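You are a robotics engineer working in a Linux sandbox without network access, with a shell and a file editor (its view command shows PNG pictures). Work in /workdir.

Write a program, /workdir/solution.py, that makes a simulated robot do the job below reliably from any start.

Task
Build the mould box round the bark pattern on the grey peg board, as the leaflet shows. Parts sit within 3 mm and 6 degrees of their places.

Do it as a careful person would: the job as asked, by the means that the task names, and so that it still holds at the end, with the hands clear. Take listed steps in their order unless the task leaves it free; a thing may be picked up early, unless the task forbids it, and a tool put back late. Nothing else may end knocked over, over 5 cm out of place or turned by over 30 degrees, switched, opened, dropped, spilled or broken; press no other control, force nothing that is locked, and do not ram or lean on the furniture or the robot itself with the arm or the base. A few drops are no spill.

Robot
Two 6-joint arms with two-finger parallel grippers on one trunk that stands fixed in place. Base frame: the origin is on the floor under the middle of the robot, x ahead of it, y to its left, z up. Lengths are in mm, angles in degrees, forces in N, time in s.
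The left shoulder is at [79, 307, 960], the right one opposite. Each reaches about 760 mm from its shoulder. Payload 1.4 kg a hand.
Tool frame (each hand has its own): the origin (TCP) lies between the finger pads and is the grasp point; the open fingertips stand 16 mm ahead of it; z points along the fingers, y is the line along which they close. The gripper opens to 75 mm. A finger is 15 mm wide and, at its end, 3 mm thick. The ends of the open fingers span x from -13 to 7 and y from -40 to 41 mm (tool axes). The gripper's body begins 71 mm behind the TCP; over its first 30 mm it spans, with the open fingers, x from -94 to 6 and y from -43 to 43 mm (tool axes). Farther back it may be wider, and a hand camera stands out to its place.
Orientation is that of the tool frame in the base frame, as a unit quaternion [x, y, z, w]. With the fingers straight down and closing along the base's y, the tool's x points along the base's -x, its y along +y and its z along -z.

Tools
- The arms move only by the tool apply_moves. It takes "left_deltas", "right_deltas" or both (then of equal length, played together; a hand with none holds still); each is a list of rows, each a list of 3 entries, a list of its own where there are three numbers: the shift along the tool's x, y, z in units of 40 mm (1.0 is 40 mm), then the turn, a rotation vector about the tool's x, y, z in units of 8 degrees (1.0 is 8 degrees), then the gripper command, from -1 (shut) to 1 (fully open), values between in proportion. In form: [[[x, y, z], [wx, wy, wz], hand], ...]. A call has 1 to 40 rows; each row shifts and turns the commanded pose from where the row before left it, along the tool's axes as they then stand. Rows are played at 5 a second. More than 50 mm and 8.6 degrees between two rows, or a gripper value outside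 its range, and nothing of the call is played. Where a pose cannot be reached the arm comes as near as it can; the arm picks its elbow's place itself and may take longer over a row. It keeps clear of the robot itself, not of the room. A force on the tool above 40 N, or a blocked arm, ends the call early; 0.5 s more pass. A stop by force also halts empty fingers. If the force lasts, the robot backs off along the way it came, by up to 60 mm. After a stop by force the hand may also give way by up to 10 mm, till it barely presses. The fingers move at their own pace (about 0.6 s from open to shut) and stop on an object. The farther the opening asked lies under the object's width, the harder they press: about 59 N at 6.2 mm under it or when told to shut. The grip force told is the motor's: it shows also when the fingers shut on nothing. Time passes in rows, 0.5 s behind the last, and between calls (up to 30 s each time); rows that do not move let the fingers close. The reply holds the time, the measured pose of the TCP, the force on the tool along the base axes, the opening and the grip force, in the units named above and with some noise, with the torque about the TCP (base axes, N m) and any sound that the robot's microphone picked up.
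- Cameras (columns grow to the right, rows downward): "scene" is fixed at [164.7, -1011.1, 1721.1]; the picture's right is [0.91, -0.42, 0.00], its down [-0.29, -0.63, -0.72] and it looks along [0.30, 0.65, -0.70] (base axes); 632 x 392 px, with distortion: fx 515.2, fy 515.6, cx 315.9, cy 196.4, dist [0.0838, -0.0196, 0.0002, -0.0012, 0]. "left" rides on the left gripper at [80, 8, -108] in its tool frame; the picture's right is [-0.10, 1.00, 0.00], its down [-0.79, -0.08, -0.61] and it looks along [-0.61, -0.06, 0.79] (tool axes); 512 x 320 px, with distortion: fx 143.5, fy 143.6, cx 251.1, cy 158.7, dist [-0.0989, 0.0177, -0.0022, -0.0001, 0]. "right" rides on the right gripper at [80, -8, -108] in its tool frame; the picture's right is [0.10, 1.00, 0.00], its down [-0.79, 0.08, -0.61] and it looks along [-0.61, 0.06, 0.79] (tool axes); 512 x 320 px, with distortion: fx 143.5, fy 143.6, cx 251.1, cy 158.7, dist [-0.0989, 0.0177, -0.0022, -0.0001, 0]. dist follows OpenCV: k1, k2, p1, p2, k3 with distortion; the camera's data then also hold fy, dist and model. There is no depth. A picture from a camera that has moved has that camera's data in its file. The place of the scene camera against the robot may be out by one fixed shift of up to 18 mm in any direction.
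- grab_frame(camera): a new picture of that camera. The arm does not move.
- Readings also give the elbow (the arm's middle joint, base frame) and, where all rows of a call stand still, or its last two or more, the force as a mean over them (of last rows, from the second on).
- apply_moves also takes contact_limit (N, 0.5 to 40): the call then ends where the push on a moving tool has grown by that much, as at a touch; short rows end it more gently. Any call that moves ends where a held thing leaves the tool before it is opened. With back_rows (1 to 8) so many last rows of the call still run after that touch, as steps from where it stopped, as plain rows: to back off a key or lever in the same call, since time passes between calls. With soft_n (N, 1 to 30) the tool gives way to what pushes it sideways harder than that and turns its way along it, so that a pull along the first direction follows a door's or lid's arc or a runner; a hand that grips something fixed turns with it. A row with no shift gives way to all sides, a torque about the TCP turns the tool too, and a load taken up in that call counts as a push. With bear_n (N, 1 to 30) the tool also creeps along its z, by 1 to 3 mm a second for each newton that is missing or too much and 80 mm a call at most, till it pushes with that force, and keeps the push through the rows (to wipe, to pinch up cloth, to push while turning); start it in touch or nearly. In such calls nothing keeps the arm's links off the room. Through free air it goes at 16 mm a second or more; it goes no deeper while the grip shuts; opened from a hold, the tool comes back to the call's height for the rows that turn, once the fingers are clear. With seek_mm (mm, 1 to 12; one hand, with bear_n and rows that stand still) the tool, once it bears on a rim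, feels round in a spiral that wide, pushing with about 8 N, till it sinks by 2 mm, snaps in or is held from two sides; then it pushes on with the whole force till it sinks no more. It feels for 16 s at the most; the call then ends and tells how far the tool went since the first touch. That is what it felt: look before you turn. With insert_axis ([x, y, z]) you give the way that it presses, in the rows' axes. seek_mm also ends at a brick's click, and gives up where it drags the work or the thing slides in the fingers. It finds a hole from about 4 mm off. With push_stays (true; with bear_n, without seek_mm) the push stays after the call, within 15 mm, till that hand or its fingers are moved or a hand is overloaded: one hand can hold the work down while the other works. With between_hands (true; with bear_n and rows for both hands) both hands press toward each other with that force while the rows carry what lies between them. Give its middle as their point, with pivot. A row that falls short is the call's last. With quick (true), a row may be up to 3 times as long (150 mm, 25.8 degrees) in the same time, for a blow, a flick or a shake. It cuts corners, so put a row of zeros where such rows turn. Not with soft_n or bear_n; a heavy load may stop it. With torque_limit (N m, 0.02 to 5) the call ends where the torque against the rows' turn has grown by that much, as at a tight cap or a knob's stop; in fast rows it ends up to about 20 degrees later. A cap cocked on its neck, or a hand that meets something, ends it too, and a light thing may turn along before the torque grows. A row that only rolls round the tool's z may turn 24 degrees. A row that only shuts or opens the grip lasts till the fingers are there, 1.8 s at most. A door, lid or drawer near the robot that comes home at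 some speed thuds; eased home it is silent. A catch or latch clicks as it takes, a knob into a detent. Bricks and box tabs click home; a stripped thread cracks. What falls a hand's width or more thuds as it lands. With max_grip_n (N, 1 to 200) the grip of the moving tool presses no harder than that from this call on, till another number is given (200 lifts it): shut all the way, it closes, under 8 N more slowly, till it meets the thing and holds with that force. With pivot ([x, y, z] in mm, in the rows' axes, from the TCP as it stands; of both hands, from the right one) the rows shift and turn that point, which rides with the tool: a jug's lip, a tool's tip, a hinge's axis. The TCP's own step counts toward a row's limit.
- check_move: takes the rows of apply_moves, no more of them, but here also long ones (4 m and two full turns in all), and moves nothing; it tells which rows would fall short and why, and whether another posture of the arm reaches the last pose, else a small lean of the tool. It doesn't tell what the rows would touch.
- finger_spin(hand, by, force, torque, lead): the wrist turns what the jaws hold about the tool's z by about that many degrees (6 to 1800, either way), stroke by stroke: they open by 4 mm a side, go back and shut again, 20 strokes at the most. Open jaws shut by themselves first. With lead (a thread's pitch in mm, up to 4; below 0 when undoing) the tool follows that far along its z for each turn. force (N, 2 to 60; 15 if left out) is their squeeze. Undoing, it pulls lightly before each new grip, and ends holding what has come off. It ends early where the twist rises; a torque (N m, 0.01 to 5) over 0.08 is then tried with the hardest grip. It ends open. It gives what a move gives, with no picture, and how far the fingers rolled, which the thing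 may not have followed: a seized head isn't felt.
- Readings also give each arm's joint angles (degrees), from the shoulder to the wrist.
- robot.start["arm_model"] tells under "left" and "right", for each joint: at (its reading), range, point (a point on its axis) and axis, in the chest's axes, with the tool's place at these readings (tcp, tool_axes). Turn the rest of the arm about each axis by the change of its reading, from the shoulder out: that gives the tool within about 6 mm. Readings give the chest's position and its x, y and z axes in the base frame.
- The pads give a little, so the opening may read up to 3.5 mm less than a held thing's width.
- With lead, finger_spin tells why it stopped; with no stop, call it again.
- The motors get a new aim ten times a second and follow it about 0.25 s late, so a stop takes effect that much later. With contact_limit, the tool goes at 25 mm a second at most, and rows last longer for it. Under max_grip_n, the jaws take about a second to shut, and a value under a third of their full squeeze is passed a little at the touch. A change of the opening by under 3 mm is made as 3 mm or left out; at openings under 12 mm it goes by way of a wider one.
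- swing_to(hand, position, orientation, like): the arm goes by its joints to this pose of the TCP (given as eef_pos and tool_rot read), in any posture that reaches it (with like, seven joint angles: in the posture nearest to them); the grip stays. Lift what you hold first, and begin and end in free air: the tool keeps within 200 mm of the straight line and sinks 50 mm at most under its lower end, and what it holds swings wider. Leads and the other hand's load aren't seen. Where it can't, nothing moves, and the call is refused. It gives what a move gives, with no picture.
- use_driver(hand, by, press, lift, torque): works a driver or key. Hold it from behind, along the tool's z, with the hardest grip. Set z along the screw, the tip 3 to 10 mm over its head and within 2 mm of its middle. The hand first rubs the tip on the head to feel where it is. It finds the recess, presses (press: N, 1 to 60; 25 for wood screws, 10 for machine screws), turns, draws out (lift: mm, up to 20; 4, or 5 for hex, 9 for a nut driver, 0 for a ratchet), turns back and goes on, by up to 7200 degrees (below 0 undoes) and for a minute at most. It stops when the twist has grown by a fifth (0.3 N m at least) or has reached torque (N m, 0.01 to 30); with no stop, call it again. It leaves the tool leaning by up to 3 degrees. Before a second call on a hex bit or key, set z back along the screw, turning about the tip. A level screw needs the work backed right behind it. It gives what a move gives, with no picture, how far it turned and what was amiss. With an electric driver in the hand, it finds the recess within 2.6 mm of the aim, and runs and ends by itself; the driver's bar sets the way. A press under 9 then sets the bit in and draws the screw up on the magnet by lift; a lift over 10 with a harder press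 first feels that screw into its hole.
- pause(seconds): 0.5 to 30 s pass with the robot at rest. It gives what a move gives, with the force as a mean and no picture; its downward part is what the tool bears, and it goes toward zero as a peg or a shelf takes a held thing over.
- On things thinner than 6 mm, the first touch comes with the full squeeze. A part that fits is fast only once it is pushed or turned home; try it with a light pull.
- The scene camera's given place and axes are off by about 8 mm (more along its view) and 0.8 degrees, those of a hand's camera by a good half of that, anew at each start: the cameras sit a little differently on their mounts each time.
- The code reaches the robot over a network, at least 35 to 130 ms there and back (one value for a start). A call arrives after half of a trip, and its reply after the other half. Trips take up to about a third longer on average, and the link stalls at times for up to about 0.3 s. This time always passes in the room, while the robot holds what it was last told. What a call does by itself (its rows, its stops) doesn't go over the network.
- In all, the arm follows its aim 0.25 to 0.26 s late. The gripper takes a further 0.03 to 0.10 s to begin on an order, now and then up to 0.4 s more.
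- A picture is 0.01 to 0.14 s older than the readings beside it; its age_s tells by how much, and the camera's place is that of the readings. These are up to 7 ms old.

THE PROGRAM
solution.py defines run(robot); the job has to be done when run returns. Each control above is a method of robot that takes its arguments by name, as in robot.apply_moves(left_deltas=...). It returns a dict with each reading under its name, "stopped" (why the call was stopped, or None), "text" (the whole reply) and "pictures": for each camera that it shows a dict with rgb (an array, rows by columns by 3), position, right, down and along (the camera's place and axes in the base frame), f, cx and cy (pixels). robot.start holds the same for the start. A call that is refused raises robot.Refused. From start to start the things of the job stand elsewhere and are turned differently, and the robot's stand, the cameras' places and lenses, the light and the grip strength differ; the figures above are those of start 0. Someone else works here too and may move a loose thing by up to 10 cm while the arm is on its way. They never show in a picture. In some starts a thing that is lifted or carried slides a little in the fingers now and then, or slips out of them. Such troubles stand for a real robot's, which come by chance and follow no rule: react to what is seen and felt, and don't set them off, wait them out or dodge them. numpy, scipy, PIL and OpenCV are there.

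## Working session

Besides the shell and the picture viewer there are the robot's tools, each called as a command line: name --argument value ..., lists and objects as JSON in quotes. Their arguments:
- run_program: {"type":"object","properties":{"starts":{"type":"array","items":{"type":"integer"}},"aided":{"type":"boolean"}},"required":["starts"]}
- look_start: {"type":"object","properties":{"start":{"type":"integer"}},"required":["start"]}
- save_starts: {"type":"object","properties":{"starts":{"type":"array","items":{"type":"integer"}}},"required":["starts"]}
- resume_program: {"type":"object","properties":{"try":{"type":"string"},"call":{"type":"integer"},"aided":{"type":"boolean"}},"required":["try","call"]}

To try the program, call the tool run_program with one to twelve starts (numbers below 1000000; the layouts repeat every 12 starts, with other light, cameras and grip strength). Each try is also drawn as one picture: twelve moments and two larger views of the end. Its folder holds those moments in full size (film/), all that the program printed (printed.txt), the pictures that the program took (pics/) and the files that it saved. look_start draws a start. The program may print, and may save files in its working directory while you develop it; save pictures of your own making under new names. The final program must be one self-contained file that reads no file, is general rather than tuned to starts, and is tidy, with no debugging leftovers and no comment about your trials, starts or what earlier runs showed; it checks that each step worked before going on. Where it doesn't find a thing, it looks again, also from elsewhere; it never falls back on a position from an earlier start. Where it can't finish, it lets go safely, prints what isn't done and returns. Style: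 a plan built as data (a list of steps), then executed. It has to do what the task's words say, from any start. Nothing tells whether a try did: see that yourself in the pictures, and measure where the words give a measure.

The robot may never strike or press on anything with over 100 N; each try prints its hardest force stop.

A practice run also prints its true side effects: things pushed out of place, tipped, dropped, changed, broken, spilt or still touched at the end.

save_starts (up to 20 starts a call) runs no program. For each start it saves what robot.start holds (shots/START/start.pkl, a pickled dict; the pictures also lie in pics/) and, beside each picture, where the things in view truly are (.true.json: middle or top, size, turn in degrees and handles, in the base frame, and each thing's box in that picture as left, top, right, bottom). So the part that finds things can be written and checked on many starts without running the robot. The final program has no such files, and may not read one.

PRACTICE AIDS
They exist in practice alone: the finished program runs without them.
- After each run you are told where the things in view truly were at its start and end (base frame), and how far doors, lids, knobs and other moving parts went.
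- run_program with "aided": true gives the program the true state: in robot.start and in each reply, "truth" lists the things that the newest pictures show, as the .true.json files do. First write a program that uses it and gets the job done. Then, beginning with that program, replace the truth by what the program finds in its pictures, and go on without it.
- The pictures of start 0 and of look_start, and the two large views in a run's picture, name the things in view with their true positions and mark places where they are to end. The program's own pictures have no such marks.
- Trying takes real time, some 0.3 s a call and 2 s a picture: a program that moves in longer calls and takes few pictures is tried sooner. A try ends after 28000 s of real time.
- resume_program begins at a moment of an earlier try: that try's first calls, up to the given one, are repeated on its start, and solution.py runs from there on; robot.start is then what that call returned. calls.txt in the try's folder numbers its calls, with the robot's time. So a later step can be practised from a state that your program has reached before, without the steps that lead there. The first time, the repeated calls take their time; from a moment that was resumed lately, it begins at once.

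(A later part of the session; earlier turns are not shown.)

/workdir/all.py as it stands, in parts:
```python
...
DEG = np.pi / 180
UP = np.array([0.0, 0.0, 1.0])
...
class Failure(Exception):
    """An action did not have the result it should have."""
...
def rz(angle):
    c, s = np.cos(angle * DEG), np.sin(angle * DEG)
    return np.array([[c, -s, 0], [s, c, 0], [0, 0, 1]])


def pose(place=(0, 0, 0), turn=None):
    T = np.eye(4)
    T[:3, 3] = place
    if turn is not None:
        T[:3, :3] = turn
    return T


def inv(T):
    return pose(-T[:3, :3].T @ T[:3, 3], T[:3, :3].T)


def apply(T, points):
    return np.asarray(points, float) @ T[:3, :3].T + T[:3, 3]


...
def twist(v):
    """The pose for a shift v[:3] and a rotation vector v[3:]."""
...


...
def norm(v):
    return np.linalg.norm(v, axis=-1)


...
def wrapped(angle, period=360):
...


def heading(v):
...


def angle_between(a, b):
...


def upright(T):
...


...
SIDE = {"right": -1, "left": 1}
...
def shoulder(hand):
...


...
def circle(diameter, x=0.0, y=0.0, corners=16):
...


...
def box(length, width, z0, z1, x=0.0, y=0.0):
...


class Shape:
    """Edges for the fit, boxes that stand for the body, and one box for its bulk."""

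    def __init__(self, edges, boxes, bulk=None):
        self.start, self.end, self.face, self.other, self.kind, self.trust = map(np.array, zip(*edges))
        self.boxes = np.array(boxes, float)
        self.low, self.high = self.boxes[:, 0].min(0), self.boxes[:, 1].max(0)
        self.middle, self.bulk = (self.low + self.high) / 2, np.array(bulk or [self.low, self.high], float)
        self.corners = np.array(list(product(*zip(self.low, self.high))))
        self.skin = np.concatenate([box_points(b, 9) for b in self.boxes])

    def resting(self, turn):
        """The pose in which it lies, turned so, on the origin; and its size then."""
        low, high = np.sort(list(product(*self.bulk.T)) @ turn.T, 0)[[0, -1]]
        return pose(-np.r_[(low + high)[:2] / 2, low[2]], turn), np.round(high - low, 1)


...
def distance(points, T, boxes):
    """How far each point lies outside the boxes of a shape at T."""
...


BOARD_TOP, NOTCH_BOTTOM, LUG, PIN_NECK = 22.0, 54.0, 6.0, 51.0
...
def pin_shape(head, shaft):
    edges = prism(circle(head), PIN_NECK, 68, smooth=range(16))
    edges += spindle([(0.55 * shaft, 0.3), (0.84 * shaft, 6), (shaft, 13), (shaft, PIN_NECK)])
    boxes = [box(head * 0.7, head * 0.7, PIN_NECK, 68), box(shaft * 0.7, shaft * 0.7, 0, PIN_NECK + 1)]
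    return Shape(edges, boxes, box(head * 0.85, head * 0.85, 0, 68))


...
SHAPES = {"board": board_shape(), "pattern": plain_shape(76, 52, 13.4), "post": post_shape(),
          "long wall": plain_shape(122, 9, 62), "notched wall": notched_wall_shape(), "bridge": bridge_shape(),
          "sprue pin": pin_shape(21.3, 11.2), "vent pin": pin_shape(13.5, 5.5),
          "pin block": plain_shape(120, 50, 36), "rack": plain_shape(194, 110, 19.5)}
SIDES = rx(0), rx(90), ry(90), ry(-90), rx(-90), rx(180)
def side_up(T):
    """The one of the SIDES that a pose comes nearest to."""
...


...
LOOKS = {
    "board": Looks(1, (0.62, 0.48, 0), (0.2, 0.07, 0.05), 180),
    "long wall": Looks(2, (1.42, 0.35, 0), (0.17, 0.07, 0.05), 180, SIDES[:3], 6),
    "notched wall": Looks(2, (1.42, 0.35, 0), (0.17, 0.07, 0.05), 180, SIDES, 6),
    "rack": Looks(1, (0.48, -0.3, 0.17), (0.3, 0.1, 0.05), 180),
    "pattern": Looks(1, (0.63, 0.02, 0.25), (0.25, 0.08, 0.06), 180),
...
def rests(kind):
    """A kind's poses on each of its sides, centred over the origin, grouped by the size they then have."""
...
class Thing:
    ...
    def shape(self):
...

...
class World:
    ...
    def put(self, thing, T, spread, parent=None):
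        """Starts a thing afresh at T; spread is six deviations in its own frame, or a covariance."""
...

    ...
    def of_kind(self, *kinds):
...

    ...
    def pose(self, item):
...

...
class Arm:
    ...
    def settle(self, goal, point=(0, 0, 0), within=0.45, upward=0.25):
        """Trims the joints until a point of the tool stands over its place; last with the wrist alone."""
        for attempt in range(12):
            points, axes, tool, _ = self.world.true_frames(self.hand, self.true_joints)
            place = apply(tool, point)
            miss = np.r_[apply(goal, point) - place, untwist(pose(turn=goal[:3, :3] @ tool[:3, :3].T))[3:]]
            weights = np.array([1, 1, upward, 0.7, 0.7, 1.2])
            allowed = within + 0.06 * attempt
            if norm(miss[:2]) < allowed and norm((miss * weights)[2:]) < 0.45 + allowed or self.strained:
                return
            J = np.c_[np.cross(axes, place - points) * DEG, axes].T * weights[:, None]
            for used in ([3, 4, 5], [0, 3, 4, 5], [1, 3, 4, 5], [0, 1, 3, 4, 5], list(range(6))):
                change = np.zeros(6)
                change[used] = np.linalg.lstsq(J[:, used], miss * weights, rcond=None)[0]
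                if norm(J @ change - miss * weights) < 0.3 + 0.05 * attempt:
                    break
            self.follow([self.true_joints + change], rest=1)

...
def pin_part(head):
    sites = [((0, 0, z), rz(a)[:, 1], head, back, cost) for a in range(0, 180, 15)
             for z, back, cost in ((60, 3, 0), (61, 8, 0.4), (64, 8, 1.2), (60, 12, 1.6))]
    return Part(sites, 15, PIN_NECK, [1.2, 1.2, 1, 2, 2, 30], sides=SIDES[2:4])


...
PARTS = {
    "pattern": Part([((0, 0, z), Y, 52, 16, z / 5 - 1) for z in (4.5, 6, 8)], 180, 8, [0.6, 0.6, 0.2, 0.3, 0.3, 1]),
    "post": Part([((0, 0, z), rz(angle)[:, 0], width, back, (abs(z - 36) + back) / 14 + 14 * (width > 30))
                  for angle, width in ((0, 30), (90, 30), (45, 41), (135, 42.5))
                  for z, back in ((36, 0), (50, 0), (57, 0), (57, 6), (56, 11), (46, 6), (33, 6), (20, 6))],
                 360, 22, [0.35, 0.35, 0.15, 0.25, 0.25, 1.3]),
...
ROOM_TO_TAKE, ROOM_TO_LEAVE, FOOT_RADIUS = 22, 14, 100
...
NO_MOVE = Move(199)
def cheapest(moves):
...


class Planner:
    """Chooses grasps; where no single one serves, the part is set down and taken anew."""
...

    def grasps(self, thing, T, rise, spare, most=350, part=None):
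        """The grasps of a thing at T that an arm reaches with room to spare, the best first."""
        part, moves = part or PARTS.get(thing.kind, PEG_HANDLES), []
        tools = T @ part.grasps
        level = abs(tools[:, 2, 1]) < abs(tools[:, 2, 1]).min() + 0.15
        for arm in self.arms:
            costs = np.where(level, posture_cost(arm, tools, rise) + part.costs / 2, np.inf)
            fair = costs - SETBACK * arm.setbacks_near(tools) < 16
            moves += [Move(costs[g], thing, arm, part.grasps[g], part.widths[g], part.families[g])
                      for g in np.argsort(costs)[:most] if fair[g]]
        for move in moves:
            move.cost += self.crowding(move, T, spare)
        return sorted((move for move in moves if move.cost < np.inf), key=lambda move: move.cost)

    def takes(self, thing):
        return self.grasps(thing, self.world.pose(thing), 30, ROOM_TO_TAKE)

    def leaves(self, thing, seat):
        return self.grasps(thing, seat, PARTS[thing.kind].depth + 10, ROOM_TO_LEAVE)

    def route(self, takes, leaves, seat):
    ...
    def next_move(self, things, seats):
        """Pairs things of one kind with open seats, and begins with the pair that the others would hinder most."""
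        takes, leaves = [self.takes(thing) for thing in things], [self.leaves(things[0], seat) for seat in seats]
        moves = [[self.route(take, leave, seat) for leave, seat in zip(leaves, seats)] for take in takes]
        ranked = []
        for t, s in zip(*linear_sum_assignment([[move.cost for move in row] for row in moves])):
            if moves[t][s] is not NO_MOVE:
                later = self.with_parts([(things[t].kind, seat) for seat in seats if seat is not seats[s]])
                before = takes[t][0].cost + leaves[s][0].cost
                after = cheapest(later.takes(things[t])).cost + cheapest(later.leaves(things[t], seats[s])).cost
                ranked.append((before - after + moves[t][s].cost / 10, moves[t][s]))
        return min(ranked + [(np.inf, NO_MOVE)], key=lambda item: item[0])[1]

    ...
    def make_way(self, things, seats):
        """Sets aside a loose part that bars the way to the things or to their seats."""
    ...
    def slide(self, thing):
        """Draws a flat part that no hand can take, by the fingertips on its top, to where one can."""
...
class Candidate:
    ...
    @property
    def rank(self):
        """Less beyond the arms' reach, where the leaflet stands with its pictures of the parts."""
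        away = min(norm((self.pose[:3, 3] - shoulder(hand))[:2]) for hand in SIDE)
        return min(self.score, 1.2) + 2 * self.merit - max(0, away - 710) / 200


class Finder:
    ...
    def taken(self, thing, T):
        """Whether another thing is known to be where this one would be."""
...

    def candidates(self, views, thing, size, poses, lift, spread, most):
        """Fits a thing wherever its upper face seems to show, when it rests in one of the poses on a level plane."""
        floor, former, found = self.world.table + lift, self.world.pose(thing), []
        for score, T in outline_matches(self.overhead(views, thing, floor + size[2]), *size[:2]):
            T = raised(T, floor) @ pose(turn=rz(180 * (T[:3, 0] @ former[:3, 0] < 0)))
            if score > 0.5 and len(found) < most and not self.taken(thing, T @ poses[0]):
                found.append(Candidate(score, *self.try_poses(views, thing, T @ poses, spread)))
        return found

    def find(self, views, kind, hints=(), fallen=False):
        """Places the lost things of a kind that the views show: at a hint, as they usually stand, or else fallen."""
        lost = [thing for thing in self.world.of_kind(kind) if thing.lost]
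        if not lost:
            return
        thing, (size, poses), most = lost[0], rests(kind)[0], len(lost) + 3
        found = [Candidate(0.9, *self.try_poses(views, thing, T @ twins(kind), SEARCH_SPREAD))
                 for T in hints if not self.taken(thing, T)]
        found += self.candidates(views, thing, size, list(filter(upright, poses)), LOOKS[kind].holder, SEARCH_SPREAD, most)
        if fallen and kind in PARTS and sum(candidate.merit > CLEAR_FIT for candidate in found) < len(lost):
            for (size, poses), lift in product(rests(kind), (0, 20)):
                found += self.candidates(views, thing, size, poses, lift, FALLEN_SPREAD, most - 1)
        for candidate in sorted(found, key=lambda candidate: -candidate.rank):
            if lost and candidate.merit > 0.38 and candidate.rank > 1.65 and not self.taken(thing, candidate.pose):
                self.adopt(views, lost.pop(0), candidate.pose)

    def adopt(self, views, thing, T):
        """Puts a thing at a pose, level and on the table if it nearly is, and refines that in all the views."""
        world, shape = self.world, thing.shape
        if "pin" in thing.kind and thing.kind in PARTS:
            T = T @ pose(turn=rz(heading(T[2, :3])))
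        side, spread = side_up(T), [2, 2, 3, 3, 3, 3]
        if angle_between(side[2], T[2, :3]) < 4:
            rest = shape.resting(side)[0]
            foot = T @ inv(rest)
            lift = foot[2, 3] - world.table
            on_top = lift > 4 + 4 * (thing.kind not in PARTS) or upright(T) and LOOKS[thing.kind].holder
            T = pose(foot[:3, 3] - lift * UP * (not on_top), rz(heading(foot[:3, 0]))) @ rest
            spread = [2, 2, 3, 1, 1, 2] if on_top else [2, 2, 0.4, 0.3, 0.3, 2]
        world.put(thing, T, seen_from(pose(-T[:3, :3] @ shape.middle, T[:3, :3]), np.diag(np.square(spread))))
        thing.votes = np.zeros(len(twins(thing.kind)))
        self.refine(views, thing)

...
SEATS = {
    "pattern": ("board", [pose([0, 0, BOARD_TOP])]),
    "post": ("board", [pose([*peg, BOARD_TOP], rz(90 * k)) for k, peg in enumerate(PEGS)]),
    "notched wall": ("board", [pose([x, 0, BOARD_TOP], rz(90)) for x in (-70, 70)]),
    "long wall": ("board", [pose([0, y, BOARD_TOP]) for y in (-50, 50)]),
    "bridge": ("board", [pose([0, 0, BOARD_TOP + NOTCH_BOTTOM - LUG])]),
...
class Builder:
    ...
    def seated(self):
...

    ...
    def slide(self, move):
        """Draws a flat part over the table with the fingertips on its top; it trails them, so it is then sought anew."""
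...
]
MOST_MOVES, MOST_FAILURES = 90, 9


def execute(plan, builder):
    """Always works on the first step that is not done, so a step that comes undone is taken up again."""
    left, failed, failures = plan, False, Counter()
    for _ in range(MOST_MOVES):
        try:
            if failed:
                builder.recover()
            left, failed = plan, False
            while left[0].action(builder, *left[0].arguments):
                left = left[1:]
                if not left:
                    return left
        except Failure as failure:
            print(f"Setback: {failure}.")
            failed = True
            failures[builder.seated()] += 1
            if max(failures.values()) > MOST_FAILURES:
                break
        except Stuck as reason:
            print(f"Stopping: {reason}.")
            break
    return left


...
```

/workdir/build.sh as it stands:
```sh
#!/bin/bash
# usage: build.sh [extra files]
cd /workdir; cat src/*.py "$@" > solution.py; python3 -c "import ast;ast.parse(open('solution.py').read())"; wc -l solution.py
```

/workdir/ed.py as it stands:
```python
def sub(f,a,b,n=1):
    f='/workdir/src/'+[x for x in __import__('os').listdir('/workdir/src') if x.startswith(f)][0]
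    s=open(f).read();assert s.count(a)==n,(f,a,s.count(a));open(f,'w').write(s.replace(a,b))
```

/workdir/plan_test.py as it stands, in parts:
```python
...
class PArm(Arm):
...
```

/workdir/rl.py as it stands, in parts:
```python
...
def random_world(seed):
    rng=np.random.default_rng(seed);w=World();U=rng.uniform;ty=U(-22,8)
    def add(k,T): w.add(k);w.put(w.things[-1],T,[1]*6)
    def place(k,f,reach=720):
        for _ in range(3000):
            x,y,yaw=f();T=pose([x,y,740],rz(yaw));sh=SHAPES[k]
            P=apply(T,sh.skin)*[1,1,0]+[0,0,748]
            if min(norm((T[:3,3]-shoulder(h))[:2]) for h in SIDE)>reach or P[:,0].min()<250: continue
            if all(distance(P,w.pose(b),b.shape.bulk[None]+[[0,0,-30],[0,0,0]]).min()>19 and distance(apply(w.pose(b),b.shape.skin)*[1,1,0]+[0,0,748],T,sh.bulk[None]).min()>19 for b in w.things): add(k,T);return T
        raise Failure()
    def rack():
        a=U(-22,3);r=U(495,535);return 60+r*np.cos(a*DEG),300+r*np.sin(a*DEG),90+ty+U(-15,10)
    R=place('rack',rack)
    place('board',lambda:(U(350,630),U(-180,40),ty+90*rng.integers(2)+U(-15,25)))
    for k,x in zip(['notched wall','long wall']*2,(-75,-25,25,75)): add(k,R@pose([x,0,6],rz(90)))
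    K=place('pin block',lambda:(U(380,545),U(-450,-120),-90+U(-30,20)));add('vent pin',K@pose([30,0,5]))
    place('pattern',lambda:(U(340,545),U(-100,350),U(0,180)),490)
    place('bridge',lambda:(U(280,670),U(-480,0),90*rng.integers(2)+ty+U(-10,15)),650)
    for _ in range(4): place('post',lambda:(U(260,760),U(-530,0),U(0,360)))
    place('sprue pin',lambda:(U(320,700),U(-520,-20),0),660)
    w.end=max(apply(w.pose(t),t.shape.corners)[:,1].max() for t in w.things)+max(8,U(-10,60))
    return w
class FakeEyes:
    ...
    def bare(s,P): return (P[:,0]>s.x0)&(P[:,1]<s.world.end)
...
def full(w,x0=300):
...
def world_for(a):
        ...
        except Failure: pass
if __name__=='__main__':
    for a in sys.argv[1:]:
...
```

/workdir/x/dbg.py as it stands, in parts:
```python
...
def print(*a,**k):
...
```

```bash
cd /workdir && export OMP_NUM_THREADS=1 OPENBLAS_NUM_THREADS=1 && (time python3 rl.py r0 r4) 2>&1 | grep -v "^$\|user\|sys" | cut -c1-260 && cat > e.py <<'EOF'
from ed import sub
# all grasps for the real choice
sub('g','def grasps(self, thing, T, rise, spare, most=350, part=None):','def grasps(self, thing, T, rise, spare, most=None, part=None):')
sub('g','''    def takes(self, thing):
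        return self.grasps(thing, self.world.pose(thing), 30, ROOM_TO_TAKE)

    def leaves(self, thing, seat):
        return self.grasps(thing, seat, PARTS[thing.kind].depth + 10, ROOM_TO_LEAVE)
''','''    def takes(self, thing, most=None):
        return self.grasps(thing, self.world.pose(thing), 30, ROOM_TO_TAKE, most)

    def leaves(self, thing, seat, most=350):
        return self.grasps(thing, seat, PARTS[thing.kind].depth + 10, ROOM_TO_LEAVE, most)
''')
sub('g','cheapest(later.takes(things[t])).cost','cheapest(later.takes(things[t], 350)).cost')
# patience
sub('j','MOST_MOVES, MOST_FAILURES = 90, 9\n','PATIENCE = 30\n')
sub('j','''    """Always works on the first step that is not done, so a step that comes undone is taken up again."""
    left, failed, failures = plan, False, Counter()
    for _ in range(MOST_MOVES):
        try:
''','''    """Always works on the first step that is not done, so a step that comes undone is taken up again.

    Gives the steps that are left when there is no way on, or when the box has not grown for too long.
    """
    left, failed, spent = plan, False, Counter()
    while spent[builder.seated()] < PATIENCE:
        spent[builder.seated()] += 2 if failed else 1
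        try:
''')
sub('j','''            failed = True
            failures[builder.seated()] += 1
            if max(failures.values()) > MOST_FAILURES:
                break
''','''            failed = True
''')
# things lie on the table, not on the leaflet
sub('h','''    def rank(self):
        """Less beyond the arms' reach, where the leaflet stands with its pictures of the parts."""
        away = min(norm((self.pose[:3, 3] - shoulder(hand))[:2]) for hand in SIDE)
        return min(self.score, 1.2) + 2 * self.merit - max(0, away - 710) / 200
''','''    def rank(self):
        return min(self.score, 1.2) + 2 * self.merit
''')
sub('h','''    def candidates(self, views''','''    def on_the_table(self, thing, T):
        """Whether the table or other things are all round a pose, as they are not round a picture on the leaflet."""
        ring = np.c_[circle(norm(thing.shape.high - thing.shape.low) + 10, *apply(T, thing.shape.middle)[:2]),
                     np.full(16, self.world.table)]
        known = [distance(ring + 8 * UP, self.world.pose(other), other.shape.boxes) < 8 for other in self.world.things if other.stands]
        return np.any(known + [self.eyes.bare(ring)], 0).mean() > 0.4

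    def candidates(self, views''')
sub('h','''        for candidate in sorted(found, key=lambda candidate: -candidate.rank):
            if lost and candidate.merit > 0.38 and candidate.rank > 1.65 and not self.taken(thing, candidate.pose):
                self.adopt(views, lost.pop(0), candidate.pose)
''','''        for candidate in sorted(found, key=lambda candidate: -candidate.rank):
            if lost and candidate.merit > 0.38 and candidate.rank > 1.65 and not self.taken(thing, candidate.pose):
                if self.on_the_table(thing, candidate.pose):
                    self.adopt(views, lost.pop(0), candidate.pose)
''')
# pins lie on head and tip
sub('b','''    """Edges for the fit, boxes that stand for the body, and one box for its bulk."""

    def __init__(self, edges, boxes, bulk=None):
''','''    """Edges for the fit, boxes that stand for the body, one box for its bulk, and its slope when it lies on its side."""

    def __init__(self, edges, boxes, bulk=None, slope=0.0):
        self.slope = slope
''')
sub('b','''        return pose(-np.r_[(low + high)[:2] / 2, low[2]], turn), np.round(high - low, 1)
''','''        tilt = twist(self.slope * np.r_[0, 0, -0.1 * norm(turn[:2, 2]), np.cross(turn[:, 2], UP)])
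        return tilt @ pose(-np.r_[(low + high)[:2] / 2, low[2]], turn), np.round(high - low, 1)
''')
sub('b','box(head * 0.85, head * 0.85, 0, 68))','box(head * 0.85, head * 0.85, 0, 68), (head - 0.55 * shaft) / 2 / PIN_NECK / DEG)')
sub('h','''        side, spread = side_up(T), [2, 2, 3, 3, 3, 3]
        if angle_between(side[2], T[2, :3]) < 4:
            rest = shape.resting(side)[0]
            foot = T @ inv(rest)
''','''        rest, spread = shape.resting(side_up(T))[0], [2, 2, 3, 3, 3, 3]
        if angle_between(rest[2, :3], T[2, :3]) < 4 + shape.slope * (not upright(T)):
            foot = T @ inv(rest)
''')
sub('g','((60, 3, 0), (61, 8, 0.4), (64, 8, 1.2), (60, 12, 1.6))','((60, 3, 0), (61, 8, 0.4), (64, 8, 1.2), (60, 12, 1.6), (60, 15, 4), (60, 17, 7))')
# an arm that does not get there
sub('e','''            if norm(miss[:2]) < allowed and norm((miss * weights)[2:]) < 0.45 + allowed or self.strained:
                return
''','''            if self.strained and norm(miss[:3]) > 6:
                self.setbacks.append(goal)
                raise Failure(f"the {self.hand} arm is held back")
            if norm(miss[:2]) < allowed and norm((miss * weights)[2:]) < 0.45 + allowed or self.strained:
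                return
''')
EOF
python3 e.py && ./build.sh && (time python3 rl.py r0 r4) 2>&1 | grep -v "^$\|user\|sys"| cut -c1-260; python3 t4.py | grep -v "^    "; python3 -c "
from rl import *
for k in ('sprue pin','vent pin'):
    T=SHAPES[k].resting(SIDES[2])[0];print(SHAPES[k].slope,apply(T,[[0,0,0],[0,0,34],[0,0,51]])[:,2],[(s,len(p)) for s,p in rests(k)])"
```

```text
r0 ok (482,-165,96) pR15/2 pR40/4 pR45/5 pR15/2 pR60/10 nL40/5 nR45/6 lL40/5 lR55/10 bR10/2 sR40/7 vR15/3 46s
r4 ok (627,35,5) drag(-36,21,26)/8 ~posR*20>20/2 pL40/6 pR35/3 pR*15>15/11 pR30/3 pL40/4 pR*60>60/29 pL60/10 nL30/3 ~lonL*20>20/3 nL50/8 lL35/4 lR45/6 bR45/5 sL55/8 vL35/4 98s
real	2m26.415s
2362 solution.py
r0 ok (482,-165,96) pR15/2 pR40/4 pR45/5 pR15/2 pR60/10 nL40/5 nR45/6 lL40/5 lR55/10 bR10/2 sR40/7 vR15/3 49s
r4 ok (627,35,5) drag(-36,21,26)/8 ~posR*20>20/2 pL40/6 pR35/3 pR*15>15/11 pR30/3 pL40/4 pR*60>60/29 pL60/10 nL30/3 ~lonL*20>20/3 nL50/8 lL35/4 lR45/6 bR45/5 sR50/7 vL35/4 130s
real	3m1.306s
r g[ 0.  0. 47.] dir[ 0.82  0.   -0.57] c10.3 [606.34  -0.68 762.  ] [0. 0. 1.] True
8.504491194392807 [ 3.07  8.1  10.62] [((np.float64(18.1), np.float64(18.1), np.float64(68.0)), 2), ((np.float64(68.0), np.float64(18.1), np.float64(18.1)), 4)]
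5.88405186666213 [1.63 5.12 6.86] [((np.float64(11.5), np.float64(11.5), np.float64(68.0)), 2), ((np.float64(68.0), np.float64(11.5), np.float64(11.5)), 2)]
```

```bash
cd /workdir && export OMP_NUM_THREADS=1 OPENBLAS_NUM_THREADS=1 && python3 - <<'EOF'
from ed import sub
sub('g','(60, 15, 4), (60, 17, 7))','(60, 15, 9), (60, 17, 12))')
EOF
./build.sh && cat > dr.py <<'EOF'
"""planning after drops: dr.py seed.."""
from rl import *
BERTHS={2:(506,64,15),4:(586,45,24),6:(537,-47,-57)}
KINDS=['post','post','post','sprue pin','vent pin','notched wall','long wall','bridge']
def case(seed):
    rng=np.random.default_rng(seed);L=seed%12;kind=KINDS[(seed//12+seed)%8];w=world_for('r%d'%L);B=w.of_kind('board')[0]
    if L in BERTHS: w.put(B,pose([*BERTHS[L][:2],740],rz(BERTHS[L][2])),[1]*6)
    for k,(bs,sts) in SEATS.items():
        base=w.of_kind(bs)[0];things=list(rng.permutation(w.of_kind(k)));sts=[sts[i] for i in rng.permutation(len(sts))]
        n=len(things)-(k==kind)
        for t,s in list(zip(things,sts))[:n]: w.put(t,w.pose(base)@s,[1]*6,base);t.seat=t.local
        if k==kind: t=things[-1];seat=w.pose(base)@sts[-1];break
    sh=t.shape;start=w.pose(t)[:2,3]
    sides=[s for s in LOOKS[kind].sides if sh.resting(s)[1][2]<=1.3*sh.resting(s)[1][:2].min()]
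    for i in range(5000):
        T=pose([*start+rng.normal(size=2)*(45+i/30),740],rz(rng.uniform(0,360)))@sh.resting(sides[rng.integers(len(sides))])[0]
        P=apply(T,sh.skin)
        if P[:,0].min()>250 and P[:,1].max()<w.end and all(distance(P,w.pose(o),o.shape.bulk[None]).min()>2 for o in w.things if o is not t): break
    w.put(t,T,[1]*6);return L,w,t,seat,rng
def solve(seed):
    L,w,t,seat,rng=case(seed);T=w.pose(t);c=apply(T,t.shape.middle);arms=[PArm(w,h) for h in SIDE];out=[];t0=time.time()
    pit=lambda tl:np.degrees(np.arctan2(-tl[2,0],-tl[2,2]));res='LOOP'
    for n in range(8):
        p=Planner(FakeEyes(w,arms,280));m=p.next_move([t],[seat]);pre=''
        if m is NO_MOVE: m=p.slide(t);pre='='
        if m is NO_MOVE: m=p.make_way([t],[seat]);pre='~'
        if m is NO_MOVE: res='FAIL takes %d'%len(p.takes(t));break
        out.append('%s%s%.0f>%.0f/%.0f'%(pre,m.arm.hand[0],pit(w.pose(m.thing)@m.grasp),pit(m.target@m.grasp),m.cost))
        if m.seats: res='ok';break
        s=4 if pre=='=' else 1.2;c2=pose([*apply(m.target,m.thing.shape.middle)[:2],0])
        w.put(m.thing,c2@twist(rng.normal(size=6)*[s,s,0,0,0,s])@inv(c2)@m.target,[1]*6)
    h=min(SIDE,key=lambda h:norm(c-shoulder(h)));ax=T[:3,2 if 'wall' not in t.kind and t.kind!='bridge' else 0]
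    print(seed,'L%d'%L,t.kind,'(%.0f,%.0f) r%.0f ax%.0f'%(*c[:2],norm((c-shoulder(h))[:2]),wrapped(heading(ax)-heading(c-shoulder(h)),180)),res,' '.join(out),'%.0fs'%(time.time()-t0),flush=True)
if __name__=='__main__':
    for s in sys.argv[1:]: solve(int(s))
EOF
(python3 dr.py $(seq 0 2 47) > /tmp/d0.txt 2>&1 &); timeout 570 python3 dr.py $(seq 1 2 47) > /tmp/d1.txt 2>&1; cat /tmp/d0.txt /tmp/d1.txt | sort -n
```

```text
2362 solution.py
0 L0 post (457,-550) r469 ax9 ok r15>15/20 r-40>50/13 31s
1 L1 post (669,-279) r609 ax26 ok r35>35/27 l-30>60/17 r15>15/2 38s
2 L2 post (328,-134) r315 ax-39 ok r-25>65/10 18s
3 L3 sprue pin (685,-43) r675 ax43 FAIL takes 0  2s
4 L4 vent pin (439,-220) r388 ax-59 ok r-31>-31/34 r-19>65/11 3s
5 L5 notched wall (670,166) r624 ax-51 ok =l35>35/11 =l35>35/11 l30>-60/36 r-30>60/11 20s
6 L6 long wall (665,172) r618 ax-64 FAIL takes 0  6s
7 L7 bridge (487,-244) r431 ax-72 ok r25>25/4 2s
8 L8 post (537,-389) r485 ax-29 ok r15>15/25 l-30>60/17 r20>20/2 36s
9 L9 post (446,-506) r437 ax88 ok r10>10/18 r-30>60/10 19s
10 L10 post (293,-262) r236 ax24 FAIL takes 0  4s
11 L11 sprue pin (299,-327) r241 ax-37 FAIL takes 57  3s
12 L0 notched wall (580,-2) r599 ax-35 ok l30>-60/36 r-30>60/11 10s
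13 L1 long wall (431,61) r441 ax-28 ok r-25>65/31 r-45>45/11 10s
14 L2 bridge (410,-261) r352 ax71 ok r-25>65/26 l-25>65/9 6s
15 L3 post (539,-385) r486 ax-27 ok r15>15/17 l-30>60/10 17s
16 L4 post (567,-249) r510 ax2 ok r15>15/34 r-30>60/27 l60>60/12 36s
17 L5 post (604,-354) r547 ax11 ok r20>20/20 r-35>55/12 29s
18 L6 sprue pin (576,-191) r527 ax-3 FAIL takes 26 =r25>25/3 =r25>25/3 19s
19 L7 vent pin (505,-245) r448 ax-31 FAIL takes 22  3s
20 L8 notched wall (414,93) r410 ax-76 ok l-40>50/32 r-30>60/12 13s
21 L9 long wall (662,206) r609 ax-15 ok l30>-60/39 r-35>55/11 9s
22 L10 bridge (322,-429) r292 ax-86 FAIL takes 0  7s
23 L11 post (572,-440) r531 ax-2 ok r20>20/25 l-30>60/18 r15>15/2 33s
24 L0 post (670,-350) r612 ax-41 ok =r35>35/6 r40>-50/20 r15>15/2 27s
25 L1 sprue pin (430,-542) r442 ax-13 FAIL takes 48  4s
26 L2 vent pin (567,-301) r507 ax3 FAIL takes 30 =r15>15/8 16s
27 L3 notched wall (437,82) r435 ax19 ok r-30>60/33 r-30>60/11 10s
28 L4 long wall (397,171) r361 ax-27 ok l30>-60/36 r-35>55/10 6s
29 L5 bridge (487,-404) r439 ax-29 FAIL takes 0  9s
30 L6 post (397,-24) r436 ax78 ok =r15>15/3 r-25>65/11 22s
31 L7 post (382,-85) r387 ax71 ok r-25>65/18 l25>25/2 18s
32 L8 post (524,-367) r469 ax-4 ok r15>15/25 l-30>60/17 r20>20/2 36s
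33 L9 sprue pin (317,-126) r310 ax39 ok l16>16/16 l-21>60/9 4s
34 L10 vent pin (525,-496) r505 ax72 FAIL takes 52  2s
35 L11 notched wall (663,85) r640 ax81 ok =l40>40/13 r30>-60/37 l-30>60/11 14s
36 L0 bridge (413,-391) r365 ax-77 FAIL takes 0  8s
37 L1 post (671,-275) r611 ax-9 ok r45>-45/19 r15>15/2 23s
38 L2 post (444,-231) r390 ax-70 ok r15>15/18 r-35>55/10 36s
39 L3 post (528,-388) r476 ax65 ok r15>15/18 l-25>65/11 29s
40 L4 sprue pin (506,-191) r459 ax-72 ok r-16>65/10 2s
41 L5 vent pin (334,-363) r281 ax-37 ok r-34>50/13 2s
42 L6 notched wall (675,138) r636 ax41 ok =l40>40/13 l30>-60/35 r-30>60/11 18s
43 L7 long wall (437,217) r386 ax7 ok l30>-60/36 r-35>55/11 6s
45 L9 post (357,-486) r351 ax49 ok r10>10/18 r-30>60/10 31s
47 L11 post (631,-527) r614 ax4 ok r35>35/27 l-30>60/18 r15>15/1 28s
```

```bash
cd /workdir && ls && wc -l src/* && cat build.sh && ls runs | tail -5
```

```text
all.py
build.sh
cal.py
cal2.py
cal3.py
cal4.py
cal5.py
col.py
debug.txt
det1.py
det2.py
det2r.py
det3.py
dev.py
dr.py
e.py
e1.py
ed.py
edge.py
edge2.py
ev.sh
fit1.pkl
fit1.py
har.py
hyper.pkl
hyper.py
hyper2.pkl
hyper3.py
lib.py
mock.py
mont.py
pics
pinprof.py
plan_test.py
reloc.py
rep.py
rl.py
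runs
shots
show.py
slk.py
solution.py
src
src_bak1
src_bak2
src_bak3
src_bak4
src_bak5
src_bak6
src_bak7
st.py
st2.py
st3.py
start0
state_022_start4.npy
state_023_start38.npy
state_023_start42.npy
state_023_start50.npy
sup.py
t.py
t2.py
t3.py
t4.py
t84.py
t85.py
th.pkl
v
vis0.py
vis1.py
vt.py
vt2.py
vt3.py
x
   193 src/a_geometry.py
   237 src/b_shapes.py
   227 src/c_vision.py
   229 src/d_world.py
   183 src/e_arm.py
   196 src/f_eyes.py
   401 src/g_planning.py
   180 src/h_finding.py
    81 src/i_traffic.py
   435 src/j_job.py
  2362 total
#!/bin/bash
# usage: build.sh [extra files]
cd /workdir; cat src/*.py "$@" > solution.py; python3 -c "import ast;ast.parse(open('solution.py').read())"; wc -l solution.py
026_start79
026_start80
026_start81
026_start82
026_start83
```

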